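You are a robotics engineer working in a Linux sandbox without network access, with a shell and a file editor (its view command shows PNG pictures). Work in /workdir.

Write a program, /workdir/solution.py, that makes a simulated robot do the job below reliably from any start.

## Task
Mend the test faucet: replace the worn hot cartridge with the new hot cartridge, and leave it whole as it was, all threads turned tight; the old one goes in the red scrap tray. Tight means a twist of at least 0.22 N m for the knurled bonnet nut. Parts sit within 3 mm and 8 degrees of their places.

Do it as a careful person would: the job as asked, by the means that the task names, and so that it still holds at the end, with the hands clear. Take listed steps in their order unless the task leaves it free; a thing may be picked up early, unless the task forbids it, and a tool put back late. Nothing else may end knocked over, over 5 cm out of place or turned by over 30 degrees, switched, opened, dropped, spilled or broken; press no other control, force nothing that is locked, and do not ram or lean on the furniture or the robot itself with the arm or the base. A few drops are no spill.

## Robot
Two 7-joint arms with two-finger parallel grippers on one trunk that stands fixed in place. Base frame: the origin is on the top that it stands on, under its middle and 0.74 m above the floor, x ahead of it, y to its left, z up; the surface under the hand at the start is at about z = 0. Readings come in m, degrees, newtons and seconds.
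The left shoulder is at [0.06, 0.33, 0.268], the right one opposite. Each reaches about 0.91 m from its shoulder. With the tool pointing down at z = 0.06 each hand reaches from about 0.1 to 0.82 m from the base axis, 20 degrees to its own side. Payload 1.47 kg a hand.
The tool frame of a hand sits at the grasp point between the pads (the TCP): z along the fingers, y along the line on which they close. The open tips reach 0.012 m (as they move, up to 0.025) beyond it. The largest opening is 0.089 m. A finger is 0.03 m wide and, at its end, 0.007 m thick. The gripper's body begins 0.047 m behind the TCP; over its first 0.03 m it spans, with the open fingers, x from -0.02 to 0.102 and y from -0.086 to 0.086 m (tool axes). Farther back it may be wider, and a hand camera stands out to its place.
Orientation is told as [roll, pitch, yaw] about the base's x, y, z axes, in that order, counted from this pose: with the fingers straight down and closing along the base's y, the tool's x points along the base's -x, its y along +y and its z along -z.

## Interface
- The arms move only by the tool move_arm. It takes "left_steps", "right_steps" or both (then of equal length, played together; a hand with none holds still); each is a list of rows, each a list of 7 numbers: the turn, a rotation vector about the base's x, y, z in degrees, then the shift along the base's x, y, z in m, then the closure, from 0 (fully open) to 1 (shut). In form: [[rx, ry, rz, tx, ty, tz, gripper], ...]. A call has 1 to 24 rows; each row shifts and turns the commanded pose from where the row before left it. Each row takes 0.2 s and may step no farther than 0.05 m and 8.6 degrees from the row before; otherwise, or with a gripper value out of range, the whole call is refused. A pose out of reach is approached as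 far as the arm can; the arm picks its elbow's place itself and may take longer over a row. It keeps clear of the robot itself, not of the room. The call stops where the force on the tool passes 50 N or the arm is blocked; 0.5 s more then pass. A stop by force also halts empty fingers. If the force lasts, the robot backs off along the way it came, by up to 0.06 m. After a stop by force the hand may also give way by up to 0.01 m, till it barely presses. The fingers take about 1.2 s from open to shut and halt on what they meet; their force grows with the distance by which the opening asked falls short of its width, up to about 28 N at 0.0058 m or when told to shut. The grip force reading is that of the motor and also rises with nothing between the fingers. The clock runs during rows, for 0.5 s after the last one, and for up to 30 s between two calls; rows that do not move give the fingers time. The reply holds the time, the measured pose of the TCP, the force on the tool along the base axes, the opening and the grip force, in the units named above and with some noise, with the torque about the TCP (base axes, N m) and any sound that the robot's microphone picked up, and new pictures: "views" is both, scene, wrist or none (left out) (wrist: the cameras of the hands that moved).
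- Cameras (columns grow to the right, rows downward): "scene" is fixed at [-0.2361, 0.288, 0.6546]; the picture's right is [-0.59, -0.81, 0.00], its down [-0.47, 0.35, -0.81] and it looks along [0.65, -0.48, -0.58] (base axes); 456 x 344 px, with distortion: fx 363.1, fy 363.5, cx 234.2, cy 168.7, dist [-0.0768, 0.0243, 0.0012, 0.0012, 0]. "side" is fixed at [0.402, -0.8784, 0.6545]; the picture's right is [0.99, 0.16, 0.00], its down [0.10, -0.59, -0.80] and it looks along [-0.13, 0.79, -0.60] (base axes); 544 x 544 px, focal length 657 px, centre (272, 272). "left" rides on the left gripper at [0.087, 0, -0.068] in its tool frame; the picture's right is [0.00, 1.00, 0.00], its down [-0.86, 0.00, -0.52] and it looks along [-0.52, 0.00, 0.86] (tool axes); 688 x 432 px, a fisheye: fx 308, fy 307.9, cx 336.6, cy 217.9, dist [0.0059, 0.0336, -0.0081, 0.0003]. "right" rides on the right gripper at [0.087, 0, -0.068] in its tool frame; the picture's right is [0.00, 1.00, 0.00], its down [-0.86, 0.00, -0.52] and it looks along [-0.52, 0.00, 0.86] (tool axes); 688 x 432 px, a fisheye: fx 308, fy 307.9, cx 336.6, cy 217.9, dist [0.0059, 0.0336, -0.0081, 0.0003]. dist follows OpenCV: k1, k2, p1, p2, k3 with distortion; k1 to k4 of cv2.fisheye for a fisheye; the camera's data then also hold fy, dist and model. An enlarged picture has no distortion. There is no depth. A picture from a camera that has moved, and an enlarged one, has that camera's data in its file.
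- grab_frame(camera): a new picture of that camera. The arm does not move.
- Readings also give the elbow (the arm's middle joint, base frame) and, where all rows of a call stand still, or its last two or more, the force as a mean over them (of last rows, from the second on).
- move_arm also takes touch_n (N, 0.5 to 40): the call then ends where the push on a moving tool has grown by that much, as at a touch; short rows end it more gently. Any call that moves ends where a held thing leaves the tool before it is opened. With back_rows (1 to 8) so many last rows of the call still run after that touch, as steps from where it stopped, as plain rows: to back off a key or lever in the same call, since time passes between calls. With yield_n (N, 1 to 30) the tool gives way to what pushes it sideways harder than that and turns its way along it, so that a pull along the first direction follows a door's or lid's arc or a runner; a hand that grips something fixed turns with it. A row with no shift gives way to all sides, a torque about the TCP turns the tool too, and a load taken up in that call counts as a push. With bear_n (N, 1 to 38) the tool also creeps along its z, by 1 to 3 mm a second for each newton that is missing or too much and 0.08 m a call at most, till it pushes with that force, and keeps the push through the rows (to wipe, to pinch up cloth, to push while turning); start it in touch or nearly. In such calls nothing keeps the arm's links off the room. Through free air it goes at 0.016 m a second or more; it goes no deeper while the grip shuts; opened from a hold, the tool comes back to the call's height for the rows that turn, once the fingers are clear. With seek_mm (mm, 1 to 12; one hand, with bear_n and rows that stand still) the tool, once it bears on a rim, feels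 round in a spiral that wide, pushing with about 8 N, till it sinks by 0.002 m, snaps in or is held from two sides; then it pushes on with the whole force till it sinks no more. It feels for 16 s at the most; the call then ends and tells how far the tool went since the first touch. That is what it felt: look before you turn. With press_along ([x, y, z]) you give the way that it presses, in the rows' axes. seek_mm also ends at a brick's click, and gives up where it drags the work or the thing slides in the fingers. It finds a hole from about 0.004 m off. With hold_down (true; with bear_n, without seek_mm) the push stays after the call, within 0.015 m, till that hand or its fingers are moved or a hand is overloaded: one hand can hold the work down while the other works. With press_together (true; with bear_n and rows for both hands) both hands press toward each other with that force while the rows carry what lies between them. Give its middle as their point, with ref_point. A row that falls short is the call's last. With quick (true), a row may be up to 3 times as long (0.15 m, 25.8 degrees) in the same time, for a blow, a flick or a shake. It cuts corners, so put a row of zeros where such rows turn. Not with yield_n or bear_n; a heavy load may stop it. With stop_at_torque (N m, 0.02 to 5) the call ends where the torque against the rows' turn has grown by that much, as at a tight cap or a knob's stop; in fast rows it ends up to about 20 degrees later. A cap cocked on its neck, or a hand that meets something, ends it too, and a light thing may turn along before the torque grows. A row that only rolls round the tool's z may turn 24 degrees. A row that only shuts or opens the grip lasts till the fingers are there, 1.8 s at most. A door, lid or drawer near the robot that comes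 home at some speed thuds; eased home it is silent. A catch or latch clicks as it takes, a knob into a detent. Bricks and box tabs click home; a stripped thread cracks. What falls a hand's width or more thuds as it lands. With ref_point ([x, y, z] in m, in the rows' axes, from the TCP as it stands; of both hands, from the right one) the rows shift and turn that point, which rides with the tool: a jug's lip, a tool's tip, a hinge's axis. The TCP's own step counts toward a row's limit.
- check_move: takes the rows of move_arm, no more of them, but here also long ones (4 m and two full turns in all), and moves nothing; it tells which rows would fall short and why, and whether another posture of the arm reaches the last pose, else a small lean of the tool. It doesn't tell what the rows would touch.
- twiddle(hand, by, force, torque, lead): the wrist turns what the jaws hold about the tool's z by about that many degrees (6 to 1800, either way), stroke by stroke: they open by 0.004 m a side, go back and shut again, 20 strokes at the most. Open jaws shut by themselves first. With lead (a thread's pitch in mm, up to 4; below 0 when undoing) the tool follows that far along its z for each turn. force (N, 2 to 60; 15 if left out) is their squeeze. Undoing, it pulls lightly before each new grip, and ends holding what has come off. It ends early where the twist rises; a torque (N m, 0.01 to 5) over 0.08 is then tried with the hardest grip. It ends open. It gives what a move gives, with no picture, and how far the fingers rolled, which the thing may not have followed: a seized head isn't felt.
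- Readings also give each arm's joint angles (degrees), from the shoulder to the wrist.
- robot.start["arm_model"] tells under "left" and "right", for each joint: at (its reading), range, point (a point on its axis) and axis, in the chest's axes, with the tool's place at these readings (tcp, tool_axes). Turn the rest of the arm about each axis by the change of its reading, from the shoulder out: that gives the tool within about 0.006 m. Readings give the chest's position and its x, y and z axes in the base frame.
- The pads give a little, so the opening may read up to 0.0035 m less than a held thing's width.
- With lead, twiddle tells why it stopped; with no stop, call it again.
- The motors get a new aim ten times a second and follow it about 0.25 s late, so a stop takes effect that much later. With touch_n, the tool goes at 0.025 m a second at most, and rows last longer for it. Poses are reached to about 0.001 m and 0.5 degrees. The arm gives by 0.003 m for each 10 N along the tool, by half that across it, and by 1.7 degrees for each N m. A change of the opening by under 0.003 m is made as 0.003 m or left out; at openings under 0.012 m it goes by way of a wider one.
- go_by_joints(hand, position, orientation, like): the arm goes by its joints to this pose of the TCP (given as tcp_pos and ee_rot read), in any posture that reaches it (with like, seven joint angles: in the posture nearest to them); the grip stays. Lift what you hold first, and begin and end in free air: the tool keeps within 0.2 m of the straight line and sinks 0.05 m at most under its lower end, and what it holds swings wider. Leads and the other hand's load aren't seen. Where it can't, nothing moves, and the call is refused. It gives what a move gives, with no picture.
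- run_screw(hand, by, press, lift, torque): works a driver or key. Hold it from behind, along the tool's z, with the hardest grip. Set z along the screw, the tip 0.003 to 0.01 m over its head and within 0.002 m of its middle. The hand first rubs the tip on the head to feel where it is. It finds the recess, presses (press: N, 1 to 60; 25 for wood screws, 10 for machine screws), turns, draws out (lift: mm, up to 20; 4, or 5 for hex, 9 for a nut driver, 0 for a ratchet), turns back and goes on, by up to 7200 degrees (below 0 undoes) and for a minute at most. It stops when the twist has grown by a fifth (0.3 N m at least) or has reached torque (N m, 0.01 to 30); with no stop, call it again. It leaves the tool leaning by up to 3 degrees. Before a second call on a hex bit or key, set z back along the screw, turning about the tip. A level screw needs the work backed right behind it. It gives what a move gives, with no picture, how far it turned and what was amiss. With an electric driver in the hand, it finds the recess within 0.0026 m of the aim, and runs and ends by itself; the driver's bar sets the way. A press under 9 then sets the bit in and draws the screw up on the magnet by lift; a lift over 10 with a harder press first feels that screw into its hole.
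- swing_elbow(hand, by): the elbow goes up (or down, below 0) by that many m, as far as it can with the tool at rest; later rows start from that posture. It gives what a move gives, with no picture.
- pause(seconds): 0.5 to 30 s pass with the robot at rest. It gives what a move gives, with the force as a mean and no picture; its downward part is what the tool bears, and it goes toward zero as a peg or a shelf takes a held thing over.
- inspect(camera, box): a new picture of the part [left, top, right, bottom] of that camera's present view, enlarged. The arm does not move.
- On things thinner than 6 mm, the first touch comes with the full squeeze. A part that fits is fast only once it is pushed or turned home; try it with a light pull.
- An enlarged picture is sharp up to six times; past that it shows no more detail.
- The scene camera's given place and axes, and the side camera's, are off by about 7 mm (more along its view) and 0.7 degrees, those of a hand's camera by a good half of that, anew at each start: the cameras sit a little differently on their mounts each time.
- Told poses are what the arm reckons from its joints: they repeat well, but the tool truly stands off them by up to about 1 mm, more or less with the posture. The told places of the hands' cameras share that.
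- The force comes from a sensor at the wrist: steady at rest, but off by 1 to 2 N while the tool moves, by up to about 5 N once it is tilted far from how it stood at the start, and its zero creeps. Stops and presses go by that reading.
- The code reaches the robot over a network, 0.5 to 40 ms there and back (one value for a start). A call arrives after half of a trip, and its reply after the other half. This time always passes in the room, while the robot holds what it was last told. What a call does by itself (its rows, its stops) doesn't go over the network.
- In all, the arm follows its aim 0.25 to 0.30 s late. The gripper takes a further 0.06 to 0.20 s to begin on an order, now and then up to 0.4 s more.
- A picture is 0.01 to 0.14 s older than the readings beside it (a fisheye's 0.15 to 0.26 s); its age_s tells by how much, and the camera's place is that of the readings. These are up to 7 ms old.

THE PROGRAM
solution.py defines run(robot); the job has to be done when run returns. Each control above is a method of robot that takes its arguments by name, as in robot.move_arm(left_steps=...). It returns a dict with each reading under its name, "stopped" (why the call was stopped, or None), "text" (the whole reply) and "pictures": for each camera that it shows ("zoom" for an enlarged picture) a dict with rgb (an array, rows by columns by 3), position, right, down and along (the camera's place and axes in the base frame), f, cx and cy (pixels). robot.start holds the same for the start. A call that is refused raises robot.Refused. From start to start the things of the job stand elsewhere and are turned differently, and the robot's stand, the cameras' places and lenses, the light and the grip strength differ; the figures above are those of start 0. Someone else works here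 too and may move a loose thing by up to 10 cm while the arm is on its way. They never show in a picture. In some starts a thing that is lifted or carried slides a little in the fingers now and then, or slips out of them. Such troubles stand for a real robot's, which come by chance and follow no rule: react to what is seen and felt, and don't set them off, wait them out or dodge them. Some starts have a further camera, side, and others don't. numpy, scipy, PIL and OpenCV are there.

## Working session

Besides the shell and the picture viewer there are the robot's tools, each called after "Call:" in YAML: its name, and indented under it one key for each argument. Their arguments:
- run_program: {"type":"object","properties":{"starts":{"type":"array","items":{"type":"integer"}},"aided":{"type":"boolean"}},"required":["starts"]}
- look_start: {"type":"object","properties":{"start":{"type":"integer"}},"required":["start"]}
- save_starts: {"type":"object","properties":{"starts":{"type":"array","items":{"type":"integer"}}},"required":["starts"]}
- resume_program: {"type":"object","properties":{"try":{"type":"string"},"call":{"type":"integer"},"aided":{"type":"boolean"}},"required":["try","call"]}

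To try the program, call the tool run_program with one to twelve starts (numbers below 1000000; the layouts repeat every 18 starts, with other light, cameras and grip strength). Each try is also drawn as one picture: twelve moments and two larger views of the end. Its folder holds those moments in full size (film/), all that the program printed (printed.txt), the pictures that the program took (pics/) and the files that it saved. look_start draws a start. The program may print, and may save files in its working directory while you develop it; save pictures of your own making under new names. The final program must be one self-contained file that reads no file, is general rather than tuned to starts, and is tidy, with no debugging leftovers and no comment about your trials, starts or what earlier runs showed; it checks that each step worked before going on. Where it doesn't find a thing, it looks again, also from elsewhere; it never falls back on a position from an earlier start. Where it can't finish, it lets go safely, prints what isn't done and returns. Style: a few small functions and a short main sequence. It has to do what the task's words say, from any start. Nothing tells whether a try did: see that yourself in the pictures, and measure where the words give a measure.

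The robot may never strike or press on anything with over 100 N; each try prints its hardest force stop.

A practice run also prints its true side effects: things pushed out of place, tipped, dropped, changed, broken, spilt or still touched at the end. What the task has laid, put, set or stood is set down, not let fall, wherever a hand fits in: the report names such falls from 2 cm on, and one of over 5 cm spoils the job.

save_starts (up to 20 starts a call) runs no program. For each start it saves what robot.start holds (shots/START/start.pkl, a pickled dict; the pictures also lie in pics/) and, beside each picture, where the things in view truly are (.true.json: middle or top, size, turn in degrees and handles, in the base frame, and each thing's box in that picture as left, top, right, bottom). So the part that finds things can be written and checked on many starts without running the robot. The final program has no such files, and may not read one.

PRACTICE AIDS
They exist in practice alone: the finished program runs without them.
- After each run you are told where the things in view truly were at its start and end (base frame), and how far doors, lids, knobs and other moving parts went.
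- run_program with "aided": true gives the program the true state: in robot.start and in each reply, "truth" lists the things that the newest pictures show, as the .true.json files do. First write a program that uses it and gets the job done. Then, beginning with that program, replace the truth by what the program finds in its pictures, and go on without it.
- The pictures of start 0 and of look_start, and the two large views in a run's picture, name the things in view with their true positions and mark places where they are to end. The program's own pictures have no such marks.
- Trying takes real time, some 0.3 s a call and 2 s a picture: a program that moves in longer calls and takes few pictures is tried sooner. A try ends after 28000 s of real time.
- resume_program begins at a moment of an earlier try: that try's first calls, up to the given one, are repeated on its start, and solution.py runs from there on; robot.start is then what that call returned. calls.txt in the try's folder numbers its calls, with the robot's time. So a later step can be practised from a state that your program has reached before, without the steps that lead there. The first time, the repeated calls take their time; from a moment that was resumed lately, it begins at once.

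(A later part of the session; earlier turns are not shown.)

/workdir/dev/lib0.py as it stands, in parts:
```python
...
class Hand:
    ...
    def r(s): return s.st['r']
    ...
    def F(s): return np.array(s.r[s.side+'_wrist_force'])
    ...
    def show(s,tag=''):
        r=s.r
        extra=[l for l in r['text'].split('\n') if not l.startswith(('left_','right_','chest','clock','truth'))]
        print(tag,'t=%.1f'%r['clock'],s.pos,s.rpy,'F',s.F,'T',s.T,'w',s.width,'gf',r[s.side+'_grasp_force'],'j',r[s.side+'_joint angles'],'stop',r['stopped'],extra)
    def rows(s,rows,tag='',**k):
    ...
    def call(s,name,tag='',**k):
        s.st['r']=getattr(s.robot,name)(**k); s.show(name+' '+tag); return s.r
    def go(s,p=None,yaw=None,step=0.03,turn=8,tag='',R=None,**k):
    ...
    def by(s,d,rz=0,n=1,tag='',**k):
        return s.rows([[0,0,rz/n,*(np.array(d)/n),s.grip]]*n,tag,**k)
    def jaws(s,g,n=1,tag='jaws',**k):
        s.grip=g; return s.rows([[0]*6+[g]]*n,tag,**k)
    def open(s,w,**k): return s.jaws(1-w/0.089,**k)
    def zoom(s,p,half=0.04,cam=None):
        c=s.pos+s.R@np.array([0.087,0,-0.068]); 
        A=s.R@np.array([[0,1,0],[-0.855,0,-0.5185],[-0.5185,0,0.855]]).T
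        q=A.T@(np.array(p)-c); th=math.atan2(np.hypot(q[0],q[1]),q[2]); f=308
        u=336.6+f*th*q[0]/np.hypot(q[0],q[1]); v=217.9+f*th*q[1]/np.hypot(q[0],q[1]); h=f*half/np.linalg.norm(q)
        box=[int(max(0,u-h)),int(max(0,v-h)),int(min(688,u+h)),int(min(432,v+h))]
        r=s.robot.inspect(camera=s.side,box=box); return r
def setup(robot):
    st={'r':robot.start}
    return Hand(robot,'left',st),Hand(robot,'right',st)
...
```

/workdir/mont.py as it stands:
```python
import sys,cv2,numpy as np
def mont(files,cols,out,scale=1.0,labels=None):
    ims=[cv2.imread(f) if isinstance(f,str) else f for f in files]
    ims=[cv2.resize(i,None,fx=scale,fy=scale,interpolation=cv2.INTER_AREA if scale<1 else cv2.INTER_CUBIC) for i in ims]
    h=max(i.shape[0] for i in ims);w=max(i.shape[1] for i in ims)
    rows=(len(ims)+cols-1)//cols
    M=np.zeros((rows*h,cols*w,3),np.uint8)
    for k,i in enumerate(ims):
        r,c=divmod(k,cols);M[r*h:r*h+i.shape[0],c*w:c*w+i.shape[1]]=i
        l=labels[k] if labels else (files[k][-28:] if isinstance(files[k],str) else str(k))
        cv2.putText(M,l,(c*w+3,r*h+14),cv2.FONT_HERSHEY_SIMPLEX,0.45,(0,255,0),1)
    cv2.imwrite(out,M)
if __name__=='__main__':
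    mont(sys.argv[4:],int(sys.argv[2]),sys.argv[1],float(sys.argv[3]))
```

View /workdir/view/a.png

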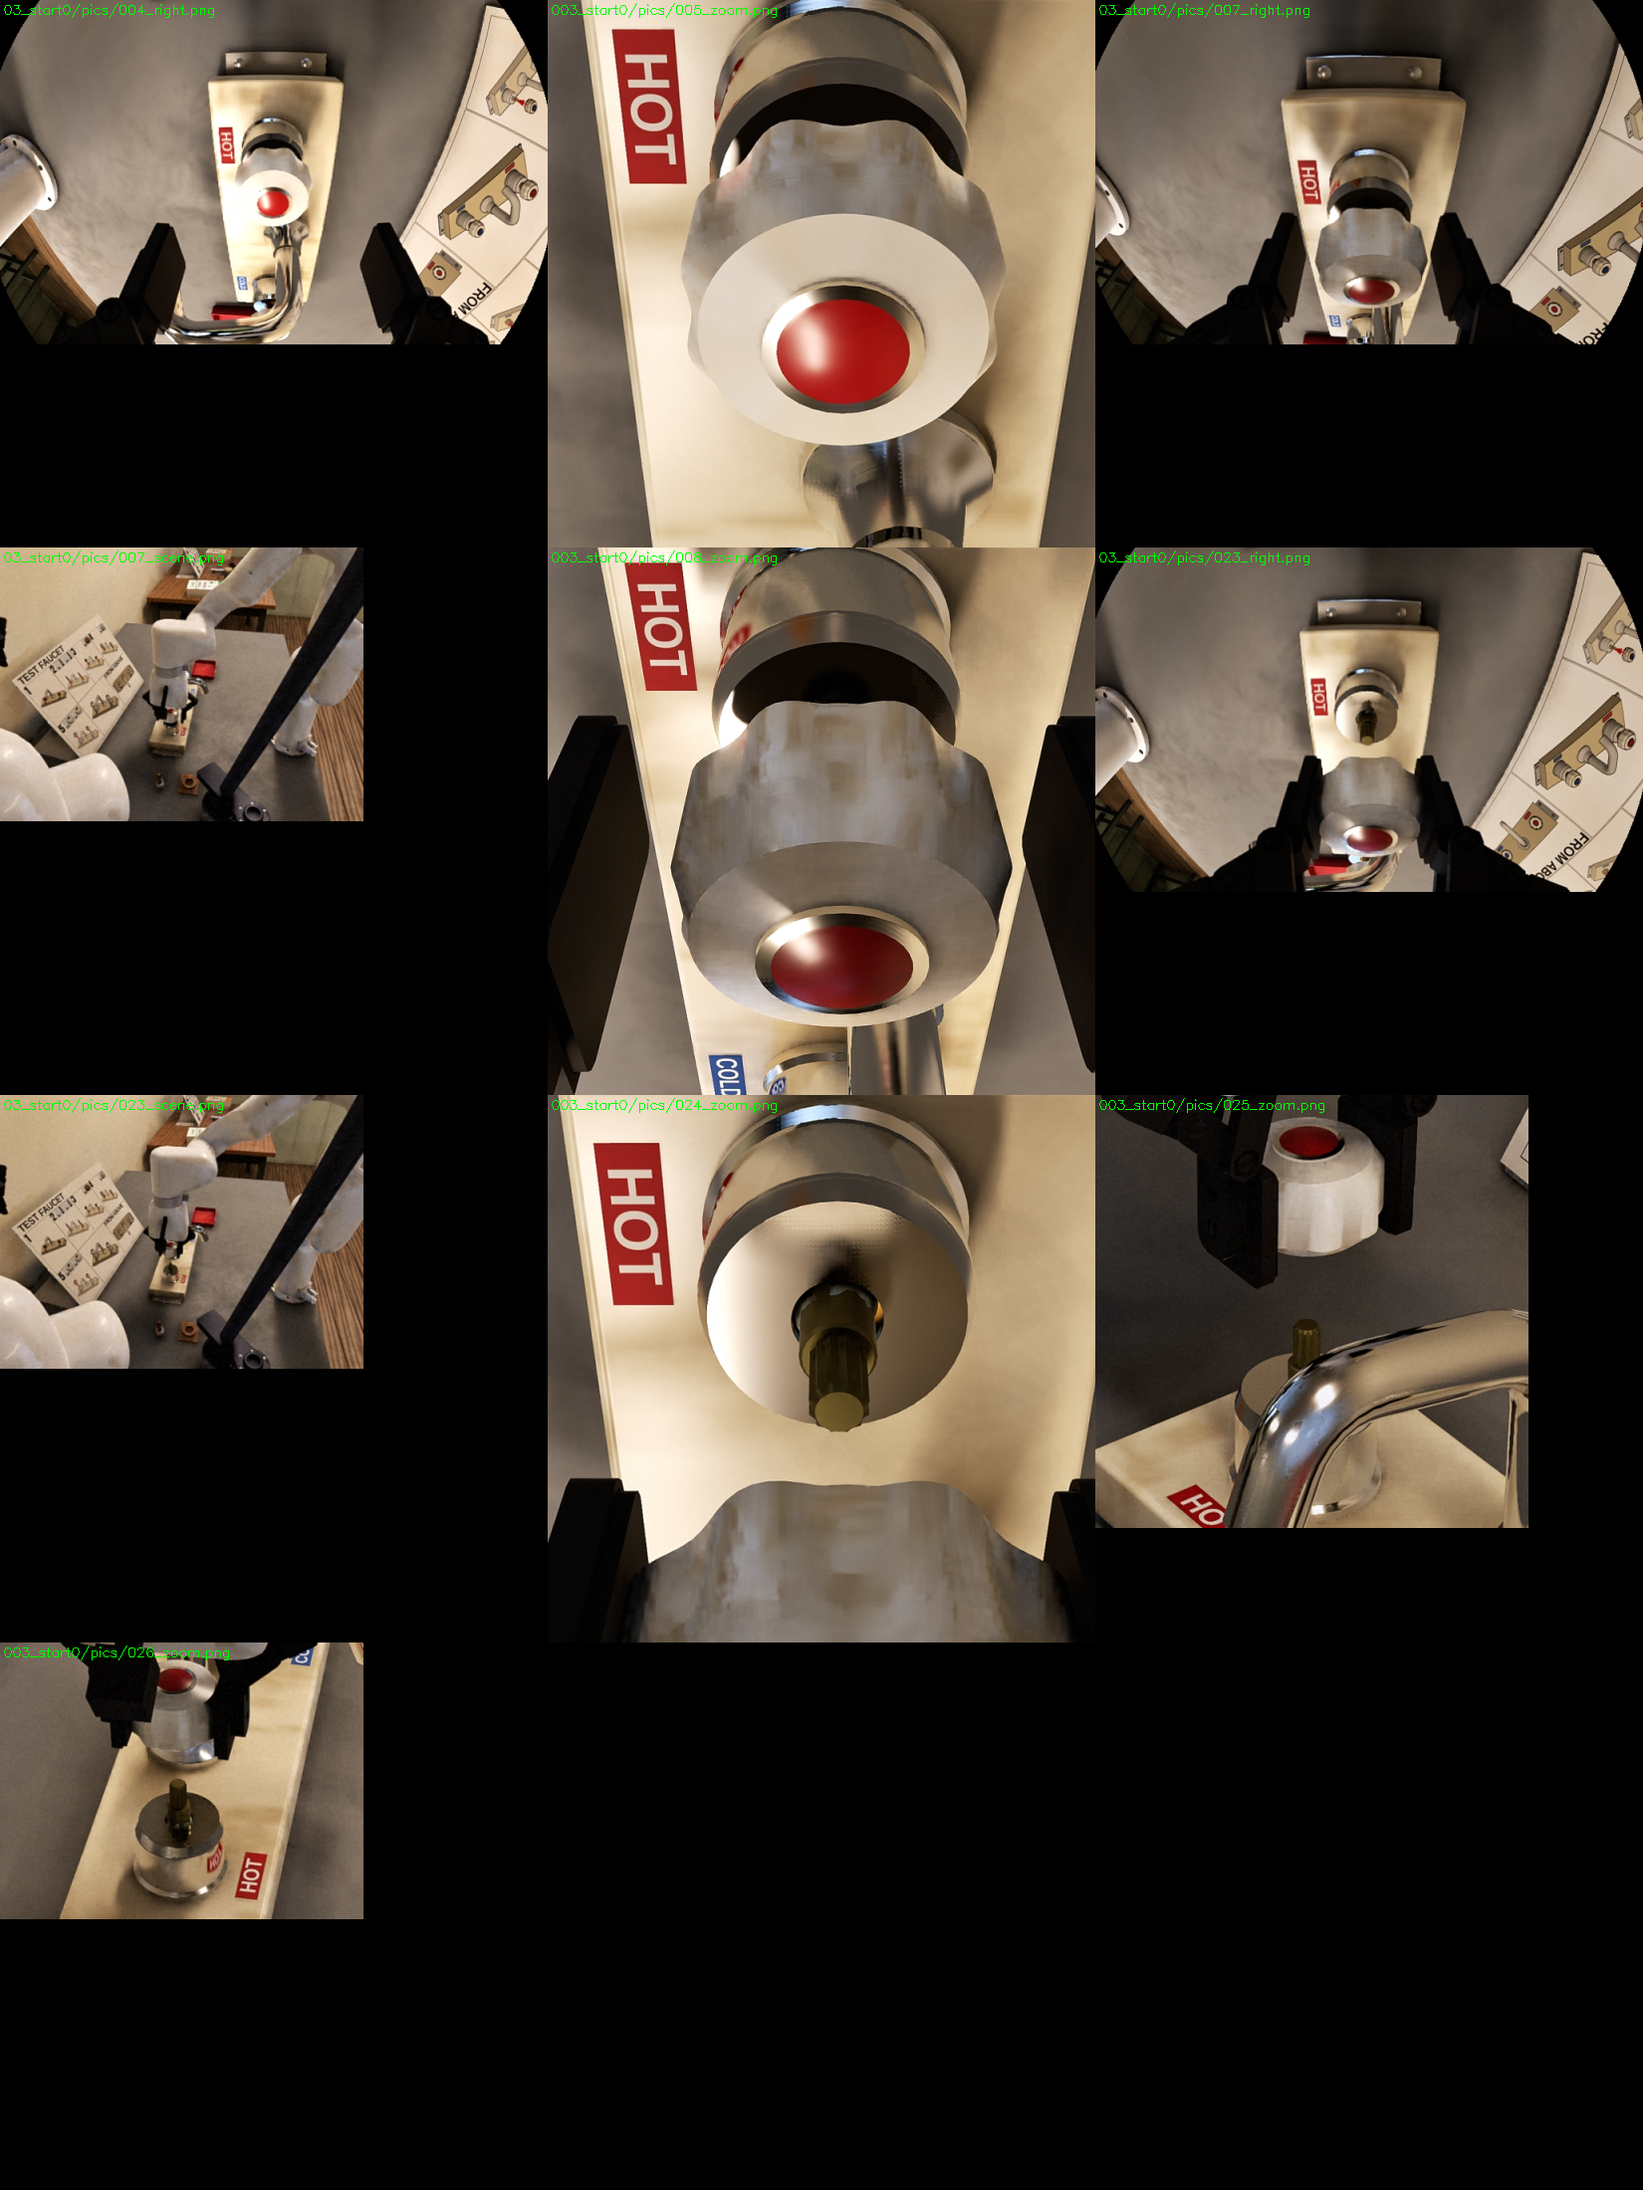

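```bash
cd /workdir; sed -i "s/'truth'))\]/'truth','left joints','right joints'))]/" dev/lib0.py; cat > dev/e2.py <<'E'
def tr(r,names=('worn hot cartridge','knurled bonnet nut','hot knob','trim sleeve','hot cartridge')):
    for t in r.get('truth',[]):
        if t['name'] in names and abs(t['centre'][0]-0.424)>0.002: print('   T',t['name'],t['centre'],t['size'],t['yaw'],t['tilt'],t['foot_top_z'])
def run(robot):
    L,R=setup(robot)
    H=np.array([0.283,-0.042,0])
    R.go(H+[0,0,0.2])
    R.go([0.22,-0.16,0.2])
    R.go([0.22,-0.16,0.025])
    R.by([0,0,-0.015],n=8,touch_n=3)
    R.open(0.065)
    R.by([0,0,0.06],n=3,views='wrist'); tr(R.r)
    R.go([0.22,-0.16,0.15])
    R.go(H+[0,0,0.15])
    R.go(H+[0,0,0.055],yaw=-45,step=0.01)
    R.jaws(1,n=3)
    for i in range(4):
        R.by([0,0,0.002])
    R.by([0,0,0.07],n=8,views='wrist',touch_n=10); tr(R.r)
    R.zoom(H+[0,0,0.06])
E
cat dev/lib0.py dev/e2.py > solution.py
```

```text
(no output)
```

Call:
resume_program:
  try: "003_start0"
  call: 20
  aided: true

```text
start 0: the program ran to its end; ended at 44 s after 16 calls; force stops 0; side effects: faucet hot trim is still touched; picture: runs/004_start0/film.png
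truly, at the start (base frame, m): hot cartridge middle [0.15, 0.081, 0.028], turned 33.0 degrees; trim sleeve middle [0.283, -0.042, 0.048], turned -45.0 degrees; trim sleeve middle [0.424, -0.184, 0.048], turned -45.0 degrees; hot knob middle [0.283, -0.042, 0.092], turned -45.0 degrees; cold knob middle [0.424, -0.184, 0.092], turned -45.0 degrees; red scrap tray top [0.509, -0.353, 0.004], turned -45.0 degrees; leaflet middle [0.53, 0.108, 0.133], turned -51.0 degrees; red scrap tray middle [0.509, -0.353, 0.011], turned -45.0 degrees
truly, at the end (base frame, m): hot cartridge middle [0.15, 0.081, 0.028], turned 33.0 degrees; trim sleeve middle [0.283, -0.042, 0.126], turned -45.0 degrees; cold cartridge middle [0.424, -0.184, 0.062], turned -45.0 degrees; trim sleeve middle [0.424, -0.184, 0.048], turned -45.0 degrees; knurled bonnet nut middle [0.283, -0.042, 0.051], turned -45.0 degrees; hot knob middle [0.222, -0.158, 0.016], turned -45.0 degrees; cold knob middle [0.424, -0.184, 0.092], turned -45.0 degrees; worn hot cartridge middle [0.283, -0.042, 0.062], turned -45.0 degrees; red scrap tray top [0.509, -0.353, 0.004], turned -45.0 degrees; leaflet middle [0.53, 0.108, 0.133], turned -51.0 degrees; faucet grease tin middle [0.184, 0.495, 0.02], turned -45.0 degrees; red scrap tray middle [0.509, -0.353, 0.011], turned -45.0 degrees
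] stop None []
 t=30.5 [ 0.2196 -0.1599  0.0843] [  0.    0.2 -45.1] F [0.1 0.6 0. ] T [-0.08  0.    0.  ] w 0.0653 gf 0.2 j [56.0, -36.0, -12.3, 174.0, -10.6, 41.9, -80.9] stop None []
   T hot cartridge [0.15, 0.081, 0.028] [0.019, 0.027, 0.056] 33.0 0 [0.0, 0.056]
   T trim sleeve [0.283, -0.042, 0.048] [0.046, 0.046, 0.035] -45.0 0 [0.03, 0.065]
   T hot knob [0.222, -0.158, 0.016] [0.046, 0.046, 0.031] -45.0 0 [0.0, 0.031]
   T worn hot cartridge [0.283, -0.042, 0.062] [0.019, 0.027, 0.056] -45.0 0 [0.034, 0.09]
 t=31.7 [ 0.2206 -0.1601  0.1495] [  0.    0.2 -45.1] F [ 0.1  0.1 -0.2] T [-0.02  0.01  0.  ] w 0.0653 gf 0.1 j [56.4, -46.7, -10.5, 167.5, -8.7, 59.1, -81.2] stop None []
 t=33.3 [ 0.283  -0.0416  0.1498] [ -0.3   0.2 -45.1] F [ 0.1  0.1 -0.3] T [-0.02  0.01  0.  ] w 0.0653 gf 0.0 j [62.2, -13.9, -9.9, 145.0, -2.9, 49.0, -80.4] stop None []
 t=35.9 [ 0.2827 -0.0416  0.0552] [  0.3  -0.3 -45.1] F [-0.1  0.   0.3] T [ 0.   -0.02  0.  ] w 0.0653 gf 0.0 j [61.9, -0.3, -9.5, 150.7, -0.7, 29.3, -81.9] stop None []
jaws t=37.7 [ 0.2827 -0.0415  0.0552] [  0.3  -0.3 -45.1] F [ 0.  -0.2  0.8] T [ 0.03 -0.02  0.  ] w 0.046 gf 27.0 j [61.9, -0.3, -9.5, 150.8, -0.7, 29.2, -81.9] stop None []
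 t=38.5 [ 0.2829 -0.0415  0.0573] [  0.3  -0.3 -45.1] F [-0.2 -0.1 -0.3] T [ 0.02 -0.03  0.  ] w 0.046 gf 26.8 j [61.8, -0.7, -9.5, 150.7, -0.8, 29.7, -81.8] stop None []
 t=39.3 [ 0.2829 -0.0417  0.059 ] [  0.3  -0.3 -45.1] F [-0.1 -0.1 -0.4] T [ 0.01 -0.02  0.  ] w 0.046 gf 26.7 j [61.8, -1.0, -9.4, 150.7, -0.9, 30.0, -81.7] stop None []
 t=40.1 [ 0.2829 -0.0413  0.0611] [  0.3  -0.3 -45.1] F [-0.2 -0.2 -0.4] T [ 0.03 -0.03  0.  ] w 0.046 gf 27.7 j [61.8, -1.3, -9.4, 150.6, -1.0, 30.5, -81.7] stop None []
 t=40.9 [ 0.283  -0.0414  0.0627] [  0.3  -0.3 -45.1] F [-0.2  0.1 -0.5] T [-0.02 -0.03  0.  ] w 0.046 gf 27.1 j [61.7, -1.7, -9.4, 150.5, -1.1, 30.9, -81.6] stop None []
 t=44.3 [ 0.2831 -0.0418  0.1337] [  0.3  -0.3 -45.1] F [ 0.1  0.  -0.6] T [-0.01  0.02  0.  ] w 0.046 gf 26.7 j [60.8, -12.4, -8.4, 146.9, -3.0, 45.2, -80.2] stop None []
   T hot cartridge [0.15, 0.081, 0.028] [0.019, 0.027, 0.056] 33.0 0 [0.0, 0.056]
   T trim sleeve [0.283, -0.042, 0.126] [0.046, 0.046, 0.035] -45.0 0 [0.109, 0.144]
   T knurled bonnet nut [0.283, -0.042, 0.051] [0.038, 0.038, 0.017] -45.0 0 [0.042, 0.059]
   T hot knob [0.222, -0.158, 0.016] [0.046, 0.046, 0.031] -45.0 0 [0.0, 0.031]
   T worn hot cartridge [0.283, -0.042, 0.062] [0.019, 0.027, 0.056] -45.0 0 [0.034, 0.09]
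```

```bash
cd /workdir; head -8 runs/004_start0/printed.txt; tail -3 runs/004_start0/calls.txt; ls runs/004_start0/pics/*.png | tail -5; python3 mont.py view/a.png 3 0.7 $(ls runs/004_start0/pics/*.png | tail -3)
```

```text
 t=23.6 [ 0.2828 -0.0423  0.2002] [ -0.1   0.2 -45.1] F [ 0.   0.3 -0.3] T [-0.04  0.    0.  ] w 0.0455 gf 27.7 j [63.0, -18.9, -10.2, 140.5, -3.6, 58.3, -79.7] stop None []
 t=25.2 [ 0.2203 -0.1599  0.1998] [ -0.1   0.2 -45.1] F [ 0.3  0.5 -0.4] T [-0.08  0.03 -0.01] w 0.0455 gf 27.5 j [57.4, -50.3, -9.6, 160.7, -7.6, 69.5, -80.9] stop None []
 t=27.0 [ 0.2199 -0.1605  0.0253] [ -0.2   0.2 -45.1] F [-0.3 -0.2 -0.7] T [ 0.03 -0.06  0.01] w 0.0455 gf 27.7 j [56.7, -18.1, -14.2, 176.2, -11.3, 21.9, -81.2] stop None []
 t=28.1 [ 0.2203 -0.1597  0.0238] [ -0.1   0.2 -45.1] F [-0.2 -0.4  0.4] T [-0.01 -0.03 -0.01] w 0.0455 gf 27.3 j [56.9, -17.3, -14.2, 176.1, -11.1, 21.2, -81.2] stop stopped in row 3 (right hand): the force on the tool changed by as much as was asked; the commanded pose now lies on the row's line, as far along as the tool got ["stopped in row 3 (right hand): the force on the tool changed by as much as was asked; the commanded pose now lies on the row's line, as far along as the tool got"]
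jaws t=29.3 [ 0.2203 -0.1596  0.0238] [ -0.1   0.2 -45.1] F [-0.1  0.   0.1] T [-0.01 -0.01  0.  ] w 0.0653 gf 0.1 j [56.9, -17.3, -14.2, 176.1, -11.1, 21.2, -81.2] stop None []
 t=30.5 [ 0.2196 -0.1599  0.0843] [  0.    0.2 -45.1] F [0.1 0.6 0. ] T [-0.08  0.    0.  ] w 0.0653 gf 0.2 j [56.0, -36.0, -12.3, 174.0, -10.6, 41.9, -80.9] stop None []
   T hot cartridge [0.15, 0.081, 0.028] [0.019, 0.027, 0.056] 33.0 0 [0.0, 0.056]
   T trim sleeve [0.283, -0.042, 0.048] [0.046, 0.046, 0.035] -45.0 0 [0.03, 0.065]
34 40.9 s move_arm
35 44.3 s move_arm
36 44.3 s inspect
runs/004_start0/pics/024_right.png
runs/004_start0/pics/024_scene.png
runs/004_start0/pics/031_right.png
runs/004_start0/pics/042_right.png
runs/004_start0/pics/044_zoom.png
```

View /workdir/view/a.png

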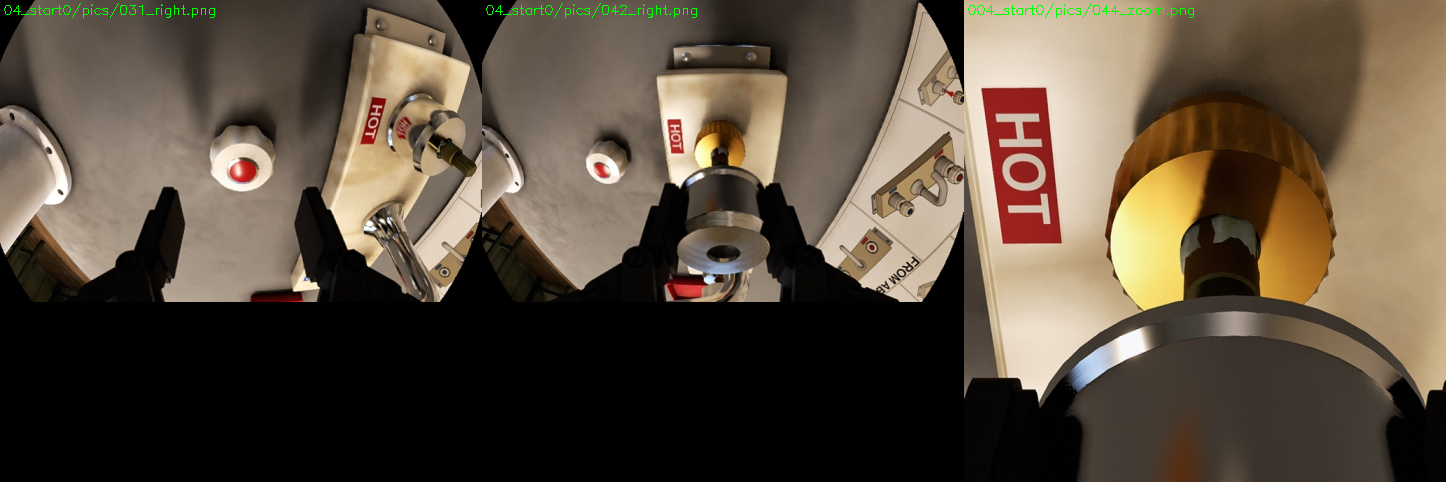

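```bash
cd /workdir; cat >> dev/lib0.py <<'E'
def tr(r,names=('worn hot cartridge','knurled bonnet nut','hot knob','trim sleeve','hot cartridge')):
    for t in r.get('truth',[]):
        if t['name'] in names and abs(t['centre'][0]-0.424)>0.002: print('   T',t['name'],t['centre'],t['size'],t['yaw'],t['tilt'],t['foot_top_z'])
E
cat > dev/e3.py <<'E'
def run(robot):
    L,R=setup(robot)
    H=np.array([0.283,-0.042,0])
    R.go(H+[0,0,0.2])
    R.go([0.29,-0.24,0.2])
    R.go([0.29,-0.24,0.035])
    R.by([0,0,-0.015],n=15,touch_n=3)
    R.open(0.065)
    R.by([0,0,0.06],n=3)
    R.go([0.36,-0.30,0.07],yaw=-45)
    for w in (0.089,0.07,0.055,0.043,0.03,0.019,0.008,0):
        R.open(w)
        R.go([0.36,-0.30,0.032],yaw=-45)
        R.by([0,0,-0.024],n=24,touch_n=3,tag='TOUCH')
        R.by([0,0,0.02])
    R.open(0.055)
    R.go([0.36,-0.30,0.22],yaw=-45)
    R.go(H+[0,0,0.22])
    R.go(H+[0,0,0.067],yaw=-45,step=0.02)
    R.go(H+[0,0,0.067],yaw=-45,views='wrist'); tr(R.r)
    R.call('twiddle',hand='right',by=-90,force=40,lead=-1.5)
    tr(robot.grab_frame(camera='right'))
    R.call('twiddle',hand='right',by=-360,force=40,lead=-1.5)
    tr(robot.grab_frame(camera='right'))
E
cat dev/lib0.py dev/e3.py > solution.py
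```

```text
(no output)
```

Call:
resume_program:
  try: "004_start0"
  call: 35
  aided: true

```text
start 0: the program ran to its end; ended at 162 s after 48 calls; force stops 0; side effects: none; picture: runs/005_start0/film.png
truly, at the start (base frame, m): hot cartridge middle [0.15, 0.081, 0.028], turned 33.0 degrees; trim sleeve middle [0.283, -0.042, 0.048], turned -45.0 degrees; trim sleeve middle [0.424, -0.184, 0.048], turned -45.0 degrees; hot knob middle [0.283, -0.042, 0.092], turned -45.0 degrees; cold knob middle [0.424, -0.184, 0.092], turned -45.0 degrees; red scrap tray top [0.509, -0.353, 0.004], turned -45.0 degrees; leaflet middle [0.53, 0.108, 0.133], turned -51.0 degrees; red scrap tray middle [0.509, -0.353, 0.011], turned -45.0 degrees
truly, at the end (base frame, m): hot cartridge middle [0.15, 0.081, 0.028], turned 33.0 degrees; trim sleeve middle [0.29, -0.24, 0.018], turned -45.0 degrees; cold cartridge middle [0.424, -0.184, 0.062], turned -45.0 degrees; trim sleeve middle [0.424, -0.184, 0.048], turned -45.0 degrees; knurled bonnet nut middle [0.283, -0.042, 0.053], turned 45.0 degrees; hot knob middle [0.222, -0.158, 0.016], turned -45.0 degrees; cold knob middle [0.424, -0.184, 0.092], turned -45.0 degrees; worn hot cartridge middle [0.283, -0.042, 0.062], turned -45.0 degrees; red scrap tray top [0.509, -0.353, 0.004], turned -45.0 degrees; leaflet middle [0.53, 0.108, 0.133], turned -51.0 degrees; red scrap tray middle [0.509, -0.353, 0.011], turned -45.0 degrees; faucet grease tin middle [0.184, 0.495, 0.02], turned -45.0 degrees
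01 -0.03  0.  ] w 0.0545 gf 0.2 j [49.5, -12.4, -48.3, 162.3, -19.8, 27.5, -115.3] stop None []
 t=105.8 [ 0.3592 -0.3005  0.22  ] [  0.2   0.1 -45.1] F [-0.1  0.   0.2] T [-0.01 -0.01  0.  ] w 0.0545 gf 0.0 j [42.1, -39.8, -31.4, 147.8, -20.7, 68.9, -110.2] stop None []
 t=108.2 [ 0.2827 -0.0417  0.2195] [ -0.1   0.1 -45.1] F [-0.4  0.3  0.1] T [-0.05 -0.06  0.01] w 0.0545 gf 0.1 j [60.6, -19.9, -7.7, 138.2, -2.8, 61.6, -80.2] stop None []
 t=110.4 [ 0.2829 -0.0425  0.0669] [  0.3  -0.2 -45.1] F [-0.5 -0.2  0.4] T [ 0.02 -0.07  0.  ] w 0.0545 gf 0.1 j [60.0, -2.5, -7.8, 150.5, -1.1, 31.7, -81.7] stop None []
 t=111.2 [ 0.2837 -0.0418  0.0668] [ -0.2   0.2 -45.1] F [-0.1  0.1  0.2] T [-0.03 -0.01  0.  ] w 0.0545 gf 0.2 j [60.0, -2.1, -7.9, 149.9, -0.1, 32.4, -82.7] stop None []
   T hot cartridge [0.15, 0.081, 0.028] [0.019, 0.027, 0.056] 33.0 0 [0.0, 0.056]
   T trim sleeve [0.29, -0.24, 0.018] [0.046, 0.046, 0.035] -45.0 0 [0.0, 0.035]
   T knurled bonnet nut [0.283, -0.042, 0.051] [0.038, 0.038, 0.017] -45.0 0 [0.042, 0.059]
   T hot knob [0.222, -0.158, 0.016] [0.046, 0.046, 0.031] -45.0 0 [0.0, 0.031]
   T worn hot cartridge [0.283, -0.042, 0.062] [0.019, 0.027, 0.056] -45.0 0 [0.034, 0.09]
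twiddle  t=126.9 [ 0.2835 -0.0422  0.0666] [ -0.1   0.1 -14.8] F [-0.2  0.   0.1] T [-0.01 -0.02  0.  ] w 0.0573 gf 0.1 j [57.5, -2.1, -5.4, 150.0, -0.3, 32.3, -112.9] stop None ['fingers rolled: -90.0', 'strokes: 2']
   T hot cartridge [0.15, 0.081, 0.028] [0.019, 0.027, 0.056] 33.0 0 [0.0, 0.056]
   T trim sleeve [0.29, -0.24, 0.018] [0.046, 0.046, 0.035] -45.0 0 [0.0, 0.035]
   T knurled bonnet nut [0.283, -0.042, 0.051] [0.038, 0.038, 0.017] 45.0 0 [0.043, 0.06]
   T hot knob [0.222, -0.158, 0.016] [0.046, 0.046, 0.031] -45.0 0 [0.0, 0.031]
   T worn hot cartridge [0.283, -0.042, 0.062] [0.019, 0.027, 0.056] -45.0 0 [0.034, 0.09]
twiddle  t=162.1 [ 0.2834 -0.0423  0.0676] [  0.   -0.4 -15. ] F [-0.2  0.1  0. ] T [-0.02 -0.02  0.  ] w 0.0573 gf 0.0 j [45.4, -2.5, 7.0, 150.4, -0.1, 32.0, -112.6] stop None ['fingers rolled: -360.0', 'strokes: 3']
   T hot cartridge [0.15, 0.081, 0.028] [0.019, 0.027, 0.056] 33.0 0 [0.0, 0.056]
   T trim sleeve [0.29, -0.24, 0.018] [0.046, 0.046, 0.035] -45.0 0 [0.0, 0.035]
   T knurled bonnet nut [0.283, -0.042, 0.053] [0.038, 0.038, 0.017] 45.0 0 [0.044, 0.061]
   T hot knob [0.222, -0.158, 0.016] [0.046, 0.046, 0.031] -45.0 0 [0.0, 0.031]
   T worn hot cartridge [0.283, -0.042, 0.062] [0.019, 0.027, 0.056] -45.0 0 [0.034, 0.09]
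```

```bash
cd /workdir; grep -E "TOUCH|twiddle|   T" runs/005_start0/printed.txt | cut -c1-600 | sed 's/stopped in row.*as far along as the tool got/TOUCHED/'; tail -7 runs/005_start0/calls.txt
```

```text
TOUCH t=63.4 [ 0.3611 -0.3005  0.0126] [  0.    0.1 -45. ] F [0.3 0.1 0.7] T [-0.02  0.02  0.01] w 0.0887 gf 0.1 j [55.8, -1.3, -51.0, 163.0, -3.0, 17.8, -127.3] stop TOUCHED"]
TOUCH t=69.8 [ 0.3606 -0.2995  0.0189] [  0.1   0.1 -45. ] F [0.2 0.2 0.9] T [-0.03  0.    0.01] w 0.07 gf 0.5 j [54.7, -3.9, -51.2, 163.1, -8.9, 19.6, -123.0] stop TOUCHED"]
TOUCH t=75.7 [ 0.3599 -0.2998  0.0222] [ -0.3   0.  -45. ] F [-0.3 -0.3  1.4] T [ 0.01 -0.02 -0.01] w 0.0548 gf 0.0 j [53.6, -5.2, -50.6, 162.9, -11.8, 21.0, -120.8] stop TOUCHED"]
TOUCH t=81.0 [ 0.3601 -0.2998  0.0241] [  0.1   0.1 -45. ] F [-0.6  0.   0.9] T [-0.02 -0.02 -0.01] w 0.0428 gf 0.4 j [53.5, -5.9, -50.8, 163.0, -12.4, 21.1, -120.6] stop TOUCHED"]
TOUCH t=86.2 [ 0.3602 -0.2995  0.0251] [ -0.2  -0.1 -45. ] F [-0.2  0.   0.2] T [ 0.01 -0.01  0.01] w 0.03 gf 0.0 j [53.1, -6.2, -50.4, 162.9, -13.4, 21.7, -119.6] stop TOUCHED"]
TOUCH t=91.5 [ 0.36   -0.2997  0.0253] [ -0.1  -0.1 -45.1] F [0.1 0.  0.4] T [-0.03  0.02  0.  ] w 0.0187 gf 0.2 j [53.0, -6.4, -50.5, 163.0, -13.8, 21.7, -119.4] stop TOUCHED"]
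TOUCH t=96.6 [ 0.3601 -0.2993  0.0251] [ -0.1  -0.1 -45.1] F [-0.3 -0.2  0.5] T [ 0.02 -0.01  0.01] w 0.008 gf 0.2 j [53.1, -6.3, -50.5, 163.0, -13.7, 21.6, -119.4] stop TOUCHED"]
TOUCH t=101.6 [ 0.3606 -0.2997  0.0246] [  0.    0.3 -45.1] F [-0.3  0.   0.8] T [0. 0. 0.] w 0.0 gf 22.7 j [53.8, -5.9, -51.2, 162.8, -12.2, 21.5, -120.7] stop TOUCHED"]
   T hot cartridge [0.15, 0.081, 0.028] [0.019, 0.027, 0.056] 33.0 0 [0.0, 0.056]
   T trim sleeve [0.29, -0.24, 0.018] [0.046, 0.046, 0.035] -45.0 0 [0.0, 0.035]
   T knurled bonnet nut [0.283, -0.042, 0.051] [0.038, 0.038, 0.017] -45.0 0 [0.042, 0.059]
   T hot knob [0.222, -0.158, 0.016] [0.046, 0.046, 0.031] -45.0 0 [0.0, 0.031]
   T worn hot cartridge [0.283, -0.042, 0.062] [0.019, 0.027, 0.056] -45.0 0 [0.034, 0.09]
twiddle  t=126.9 [ 0.2835 -0.0422  0.0666] [ -0.1   0.1 -14.8] F [-0.2  0.   0.1] T [-0.01 -0.02  0.  ] w 0.0573 gf 0.1 j [57.5, -2.1, -5.4, 150.0, -0.3, 32.3, -112.9] stop None ['fingers rolled: -90.0', 'strokes: 2']
   T hot cartridge [0.15, 0.081, 0.028] [0.019, 0.027, 0.056] 33.0 0 [0.0, 0.056]
   T trim sleeve [0.29, -0.24, 0.018] [0.046, 0.046, 0.035] -45.0 0 [0.0, 0.035]
   T knurled bonnet nut [0.283, -0.042, 0.051] [0.038, 0.038, 0.017] 45.0 0 [0.043, 0.06]
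   T hot knob [0.222, -0.158, 0.016] [0.046, 0.046, 0.031] -45.0 0 [0.0, 0.031]
   T worn hot cartridge [0.283, -0.042, 0.062] [0.019, 0.027, 0.056] -45.0 0 [0.034, 0.09]
twiddle  t=162.1 [ 0.2834 -0.0423  0.0676] [  0.   -0.4 -15. ] F [-0.2  0.1  0. ] T [-0.02 -0.02  0.  ] w 0.0573 gf 0.0 j [45.4, -2.5, 7.0, 150.4, -0.1, 32.0, -112.6] stop None ['fingers rolled: -360.0', 'strokes: 3']
   T hot cartridge [0.15, 0.081, 0.028] [0.019, 0.027, 0.056] 33.0 0 [0.0, 0.056]
   T trim sleeve [0.29, -0.24, 0.018] [0.046, 0.046, 0.035] -45.0 0 [0.0, 0.035]
   T knurled bonnet nut [0.283, -0.042, 0.053] [0.038, 0.038, 0.017] 45.0 0 [0.044, 0.061]
   T hot knob [0.222, -0.158, 0.016] [0.046, 0.046, 0.031] -45.0 0 [0.0, 0.031]
   T worn hot cartridge [0.283, -0.042, 0.062] [0.019, 0.027, 0.056] -45.0 0 [0.034, 0.09]
77 108.2 s move_arm
78 110.4 s move_arm
79 111.2 s move_arm
80 126.9 s twiddle
81 126.9 s grab_frame
82 162.1 s twiddle
83 162.1 s grab_frame
```

```bash
cd /workdir; sed -i "s/'stop',r\['stopped'\],extra)/'STOP' if r['stopped'] else '',[e[:110] for e in extra])/" dev/lib0.py; cat > dev/e4.py <<'E'
def run(robot):
    L,R=setup(robot)
    H=np.array([0.2828,-0.0424,0])
    N=('knurled bonnet nut',)
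    for k in range(10):
        R.open(0.048)
        R.go(H+[0,0,0.069],yaw=-75,turn=8.4)
        R.jaws(1,n=2,tag='grip')
        R.by([0,0,0.0005],rz=120,n=6,tag='turn')
        R.by([0,0,0.003],n=2,tag='pull')
        tr(robot.grab_frame(camera='right'),N)
        if R.F[2]>-2.5: break
        R.by([0,0,-0.003],n=1)
    R.by([0,0,0.06],n=6,touch_n=8)
    R.go(H+[0,0,0.15],yaw=-45,views='wrist'); tr(R.r)
    R.zoom(H+[0,0,0.06])
E
cat dev/lib0.py dev/e4.py > solution.py
```

```text
(no output)
```

Call:
resume_program:
  try: "005_start0"
  call: 82
  aided: true

```text
start 0: the program ran to its end; ended at 226 s after 44 calls; force stops 0; side effects: faucet hot nut is still touched; picture: runs/006_start0/film.png
truly, at the start (base frame, m): hot cartridge middle [0.15, 0.081, 0.028], turned 33.0 degrees; trim sleeve middle [0.283, -0.042, 0.048], turned -45.0 degrees; trim sleeve middle [0.424, -0.184, 0.048], turned -45.0 degrees; hot knob middle [0.283, -0.042, 0.092], turned -45.0 degrees; cold knob middle [0.424, -0.184, 0.092], turned -45.0 degrees; red scrap tray top [0.509, -0.353, 0.004], turned -45.0 degrees; leaflet middle [0.53, 0.108, 0.133], turned -51.0 degrees; red scrap tray middle [0.509, -0.353, 0.011], turned -45.0 degrees
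truly, at the end (base frame, m): hot cartridge middle [0.15, 0.081, 0.028], turned 33.0 degrees; trim sleeve middle [0.29, -0.24, 0.018], turned -45.0 degrees; cold cartridge middle [0.424, -0.184, 0.062], turned -45.0 degrees; trim sleeve middle [0.424, -0.184, 0.048], turned -45.0 degrees; knurled bonnet nut middle [0.284, -0.043, 0.136], turned -44.0 degrees; hot knob middle [0.222, -0.158, 0.016], turned -45.0 degrees; cold knob middle [0.424, -0.184, 0.092], turned -45.0 degrees; worn hot cartridge middle [0.283, -0.042, 0.062], turned -45.0 degrees; red scrap tray top [0.509, -0.353, 0.004], turned -45.0 degrees; leaflet middle [0.53, 0.108, 0.133], turned -51.0 degrees; faucet grease tin middle [0.184, 0.495, 0.02], turned -45.0 degrees; red scrap tray middle [0.509, -0.353, 0.011], turned -45.0 degrees
0.1] T [-0.02 -0.02  0.01] w 0.048 gf 0.0 j [35.1, -2.8, 17.2, 150.2, 1.9, 32.7, -54.0]  []
grip t=206.7 [ 0.2831 -0.0428  0.0688] [ -0.2   0.1 -75.3] F [ 1.9 -1.5  0.4] T [ 0.   -0.06  0.03] w 0.0375 gf 27.7 j [35.1, -2.8, 17.2, 150.2, 1.8, 32.6, -54.0]  []
turn t=208.5 [ 0.2833 -0.0414  0.0693] [-0.3  0.  44.8] F [2.  1.2 0.1] T [-0.02  0.   -0.03] w 0.0375 gf 28.0 j [38.5, -2.6, 14.0, 150.0, 0.7, 32.6, -173.0]  []
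pull t=209.5 [ 0.2833 -0.0414  0.0693] [-0.3  0.  44.9] F [ 4.6  4.3 -7.9] T [-0.02 -0.09 -0.02] w 0.0375 gf 27.6 j [38.5, -2.7, 14.0, 150.0, 0.6, 32.6, -172.9]  []
   T knurled bonnet nut [0.283, -0.042, 0.055] [0.038, 0.038, 0.017] -74.0 0 [0.047, 0.064]
 t=210.3 [ 0.2833 -0.0414  0.0693] [-0.3  0.  44.9] F [2.2 1.4 0.2] T [-0.03 -0.04 -0.01] w 0.0375 gf 27.7 j [38.5, -2.7, 14.0, 150.0, 0.6, 32.6, -172.9]  []
jaws t=211.5 [ 0.2826 -0.0422  0.0694] [-0.3  0.  44.9] F [-0.2  0.  -0.2] T [ 0.   -0.02  0.01] w 0.048 gf 0.1 j [38.5, -2.8, 14.0, 150.2, 0.7, 32.5, -172.9]  []
 t=215.1 [ 0.2829 -0.0419  0.0699] [  0.1  -0.3 -75. ] F [-0.2  0.4  0.4] T [-0.07 -0.03  0.01] w 0.048 gf 0.2 j [33.7, -2.9, 18.8, 150.0, 1.2, 32.8, -53.4]  []
grip t=216.7 [ 0.2827 -0.0419  0.0699] [  0.   -0.3 -74.9] F [-1.3  0.   0.5] T [-0.05 -0.01  0.02] w 0.0375 gf 27.6 j [33.8, -2.9, 18.8, 150.0, 1.2, 32.9, -53.5]  []
turn t=218.5 [ 0.2825 -0.0425  0.07  ] [ 0.1 -0.3 45.1] F [-0.3  0.1  0.3] T [-0.01 -0.04  0.  ] w 0.0375 gf 27.9 j [37.9, -3.2, 14.5, 150.5, 1.6, 32.3, -174.1]  []
pull t=219.5 [ 0.2823 -0.0427  0.0724] [ 0.1 -0.2 45. ] F [-0.4 -0.1 -0.5] T [ 0.01 -0.05  0.  ] w 0.0375 gf 27.7 j [37.9, -3.6, 14.5, 150.4, 1.8, 32.9, -174.1]  []
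   T knurled bonnet nut [0.282, -0.043, 0.058] [0.038, 0.038, 0.017] 45.0 0 [0.049, 0.067]
 t=222.5 [ 0.2821 -0.0426  0.1329] [ 0.1 -0.2 45. ] F [-0.5 -0.2 -0.7] T [ 0.02 -0.07  0.  ] w 0.0375 gf 27.4 j [41.9, -12.5, 10.3, 147.1, 3.3, 45.1, -175.2]  []
 t=225.5 [ 0.2844 -0.0427  0.1502] [  0.1   0.1 -44.9] F [-0.2  0.3 -0.6] T [-0.06 -0.03  0.  ] w 0.0375 gf 28.0 j [31.6, -15.0, 20.1, 145.4, 6.9, 48.8, -88.5]  []
   T hot cartridge [0.15, 0.081, 0.028] [0.019, 0.027, 0.056] 33.0 0 [0.0, 0.056]
   T trim sleeve [0.29, -0.24, 0.018] [0.046, 0.046, 0.035] -45.0 0 [0.0, 0.035]
   T knurled bonnet nut [0.284, -0.043, 0.136] [0.038, 0.038, 0.017] -44.0 0 [0.127, 0.144]
   T hot knob [0.222, -0.158, 0.016] [0.046, 0.046, 0.031] -45.0 0 [0.0, 0.031]
   T worn hot cartridge [0.283, -0.042, 0.062] [0.019, 0.027, 0.056] -45.0 0 [0.034, 0.09]
```

```bash
cd /workdir; grep -E "grip|turn|pull|   T" runs/006_start0/printed.txt | cut -c1-600 | sed 's/ j \[[^]]*\]//'; tail -3 runs/006_start0/calls.txt;  python3 mont.py view/a.png 3 0.8 $(ls runs/006_start0/pics/*.png | tail -2)
```

```text
grip t=166.9 [ 0.2829 -0.0419  0.0699] [ -0.1   0.  -75. ] F [-0.8  0.1  0.2] T [-0.03 -0.03 -0.03] w 0.0375 gf 27.9  []
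turn t=168.7 [ 0.2825 -0.0421  0.0703] [-0.2  0.  44.8] F [ 0.2 -0.4  0.6] T [-0.01  0.    0.02] w 0.0375 gf 28.4  []
pull t=169.7 [ 0.2826 -0.0421  0.0703] [-0.1  0.  44.7] F [ 1.6  1.6 -5.5] T [ 0.04 -0.02  0.04] w 0.0375 gf 28.1  []
   T knurled bonnet nut [0.283, -0.042, 0.053] [0.038, 0.038, 0.017] 165.0 0 [0.045, 0.062]
grip t=176.9 [ 0.2829 -0.0425  0.0688] [  0.2  -0.1 -75.1] F [0.1 0.  0.4] T [-0.03  0.    0.  ] w 0.0375 gf 27.3  []
turn t=178.7 [ 0.2832 -0.0419  0.0693] [ 0.2 -0.1 45.1] F [1.4 2.4 0.1] T [-0.07 -0.03 -0.03] w 0.0375 gf 27.4  []
pull t=179.7 [ 0.2832 -0.0419  0.0694] [ 0.2 -0.2 45.1] F [ 4.1  5.5 -7.5] T [-0.05 -0.06 -0.03] w 0.0375 gf 27.2  []
   T knurled bonnet nut [0.283, -0.042, 0.054] [0.038, 0.038, 0.017] -75.0 0 [0.045, 0.062]
grip t=186.9 [ 0.2829 -0.0422  0.0693] [  0.1   0.  -75.2] F [-0.2 -0.1  0.3] T [-0.01 -0.01  0.02] w 0.0375 gf 27.5  []
turn t=188.7 [ 0.283  -0.0421  0.0698] [ 0.1  0.  45.1] F [0.1 0.2 0.3] T [-0.04 -0.01  0.01] w 0.0375 gf 28.8  []
pull t=189.7 [ 0.283  -0.0421  0.0698] [ 0.1 -0.1 45. ] F [ 2.5  3.2 -7.7] T [-0.02 -0.07  0.04] w 0.0375 gf 27.2  []
   T knurled bonnet nut [0.283, -0.042, 0.054] [0.038, 0.038, 0.017] 45.0 0 [0.046, 0.063]
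grip t=196.7 [ 0.2831 -0.0424  0.0686] [ -0.2   0.1 -75.1] F [-0.1 -0.2  0.3] T [ 0.02 -0.02  0.02] w 0.0375 gf 26.9  []
turn t=198.5 [ 0.2831 -0.0419  0.0691] [-0.2  0.1 45.1] F [0.  0.6 0.2] T [-0.08 -0.02 -0.03] w 0.0375 gf 27.5  []
pull t=199.5 [ 0.2831 -0.0419  0.0691] [-0.2  0.1 45.1] F [ 2.6  3.4 -7.7] T [-0.01 -0.08  0.04] w 0.0375 gf 27.1  []
   T knurled bonnet nut [0.283, -0.042, 0.055] [0.038, 0.038, 0.017] 166.0 0 [0.046, 0.063]
grip t=206.7 [ 0.2831 -0.0428  0.0688] [ -0.2   0.1 -75.3] F [ 1.9 -1.5  0.4] T [ 0.   -0.06  0.03] w 0.0375 gf 27.7  []
turn t=208.5 [ 0.2833 -0.0414  0.0693] [-0.3  0.  44.8] F [2.  1.2 0.1] T [-0.02  0.   -0.03] w 0.0375 gf 28.0  []
pull t=209.5 [ 0.2833 -0.0414  0.0693] [-0.3  0.  44.9] F [ 4.6  4.3 -7.9] T [-0.02 -0.09 -0.02] w 0.0375 gf 27.6  []
   T knurled bonnet nut [0.283, -0.042, 0.055] [0.038, 0.038, 0.017] -74.0 0 [0.047, 0.064]
grip t=216.7 [ 0.2827 -0.0419  0.0699] [  0.   -0.3 -74.9] F [-1.3  0.   0.5] T [-0.05 -0.01  0.02] w 0.0375 gf 27.6  []
turn t=218.5 [ 0.2825 -0.0425  0.07  ] [ 0.1 -0.3 45.1] F [-0.3  0.1  0.3] T [-0.01 -0.04  0.  ] w 0.0375 gf 27.9  []
pull t=219.5 [ 0.2823 -0.0427  0.0724] [ 0.1 -0.2 45. ] F [-0.4 -0.1 -0.5] T [ 0.01 -0.05  0.  ] w 0.0375 gf 27.7  []
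   T knurled bonnet nut [0.282, -0.043, 0.058] [0.038, 0.038, 0.017] 45.0 0 [0.049, 0.067]
   T hot cartridge [0.15, 0.081, 0.028] [0.019, 0.027, 0.056] 33.0 0 [0.0, 0.056]
   T trim sleeve [0.29, -0.24, 0.018] [0.046, 0.046, 0.035] -45.0 0 [0.0, 0.035]
   T knurled bonnet nut [0.284, -0.043, 0.136] [0.038, 0.038, 0.017] -44.0 0 [0.127, 0.144]
   T hot knob [0.222, -0.158, 0.016] [0.046, 0.046, 0.031] -45.0 0 [0.0, 0.031]
   T worn hot cartridge [0.283, -0.042, 0.062] [0.019, 0.027, 0.056] -45.0 0 [0.034, 0.09]
124 222.5 s move_arm
125 225.5 s move_arm
126 225.6 s inspect
```

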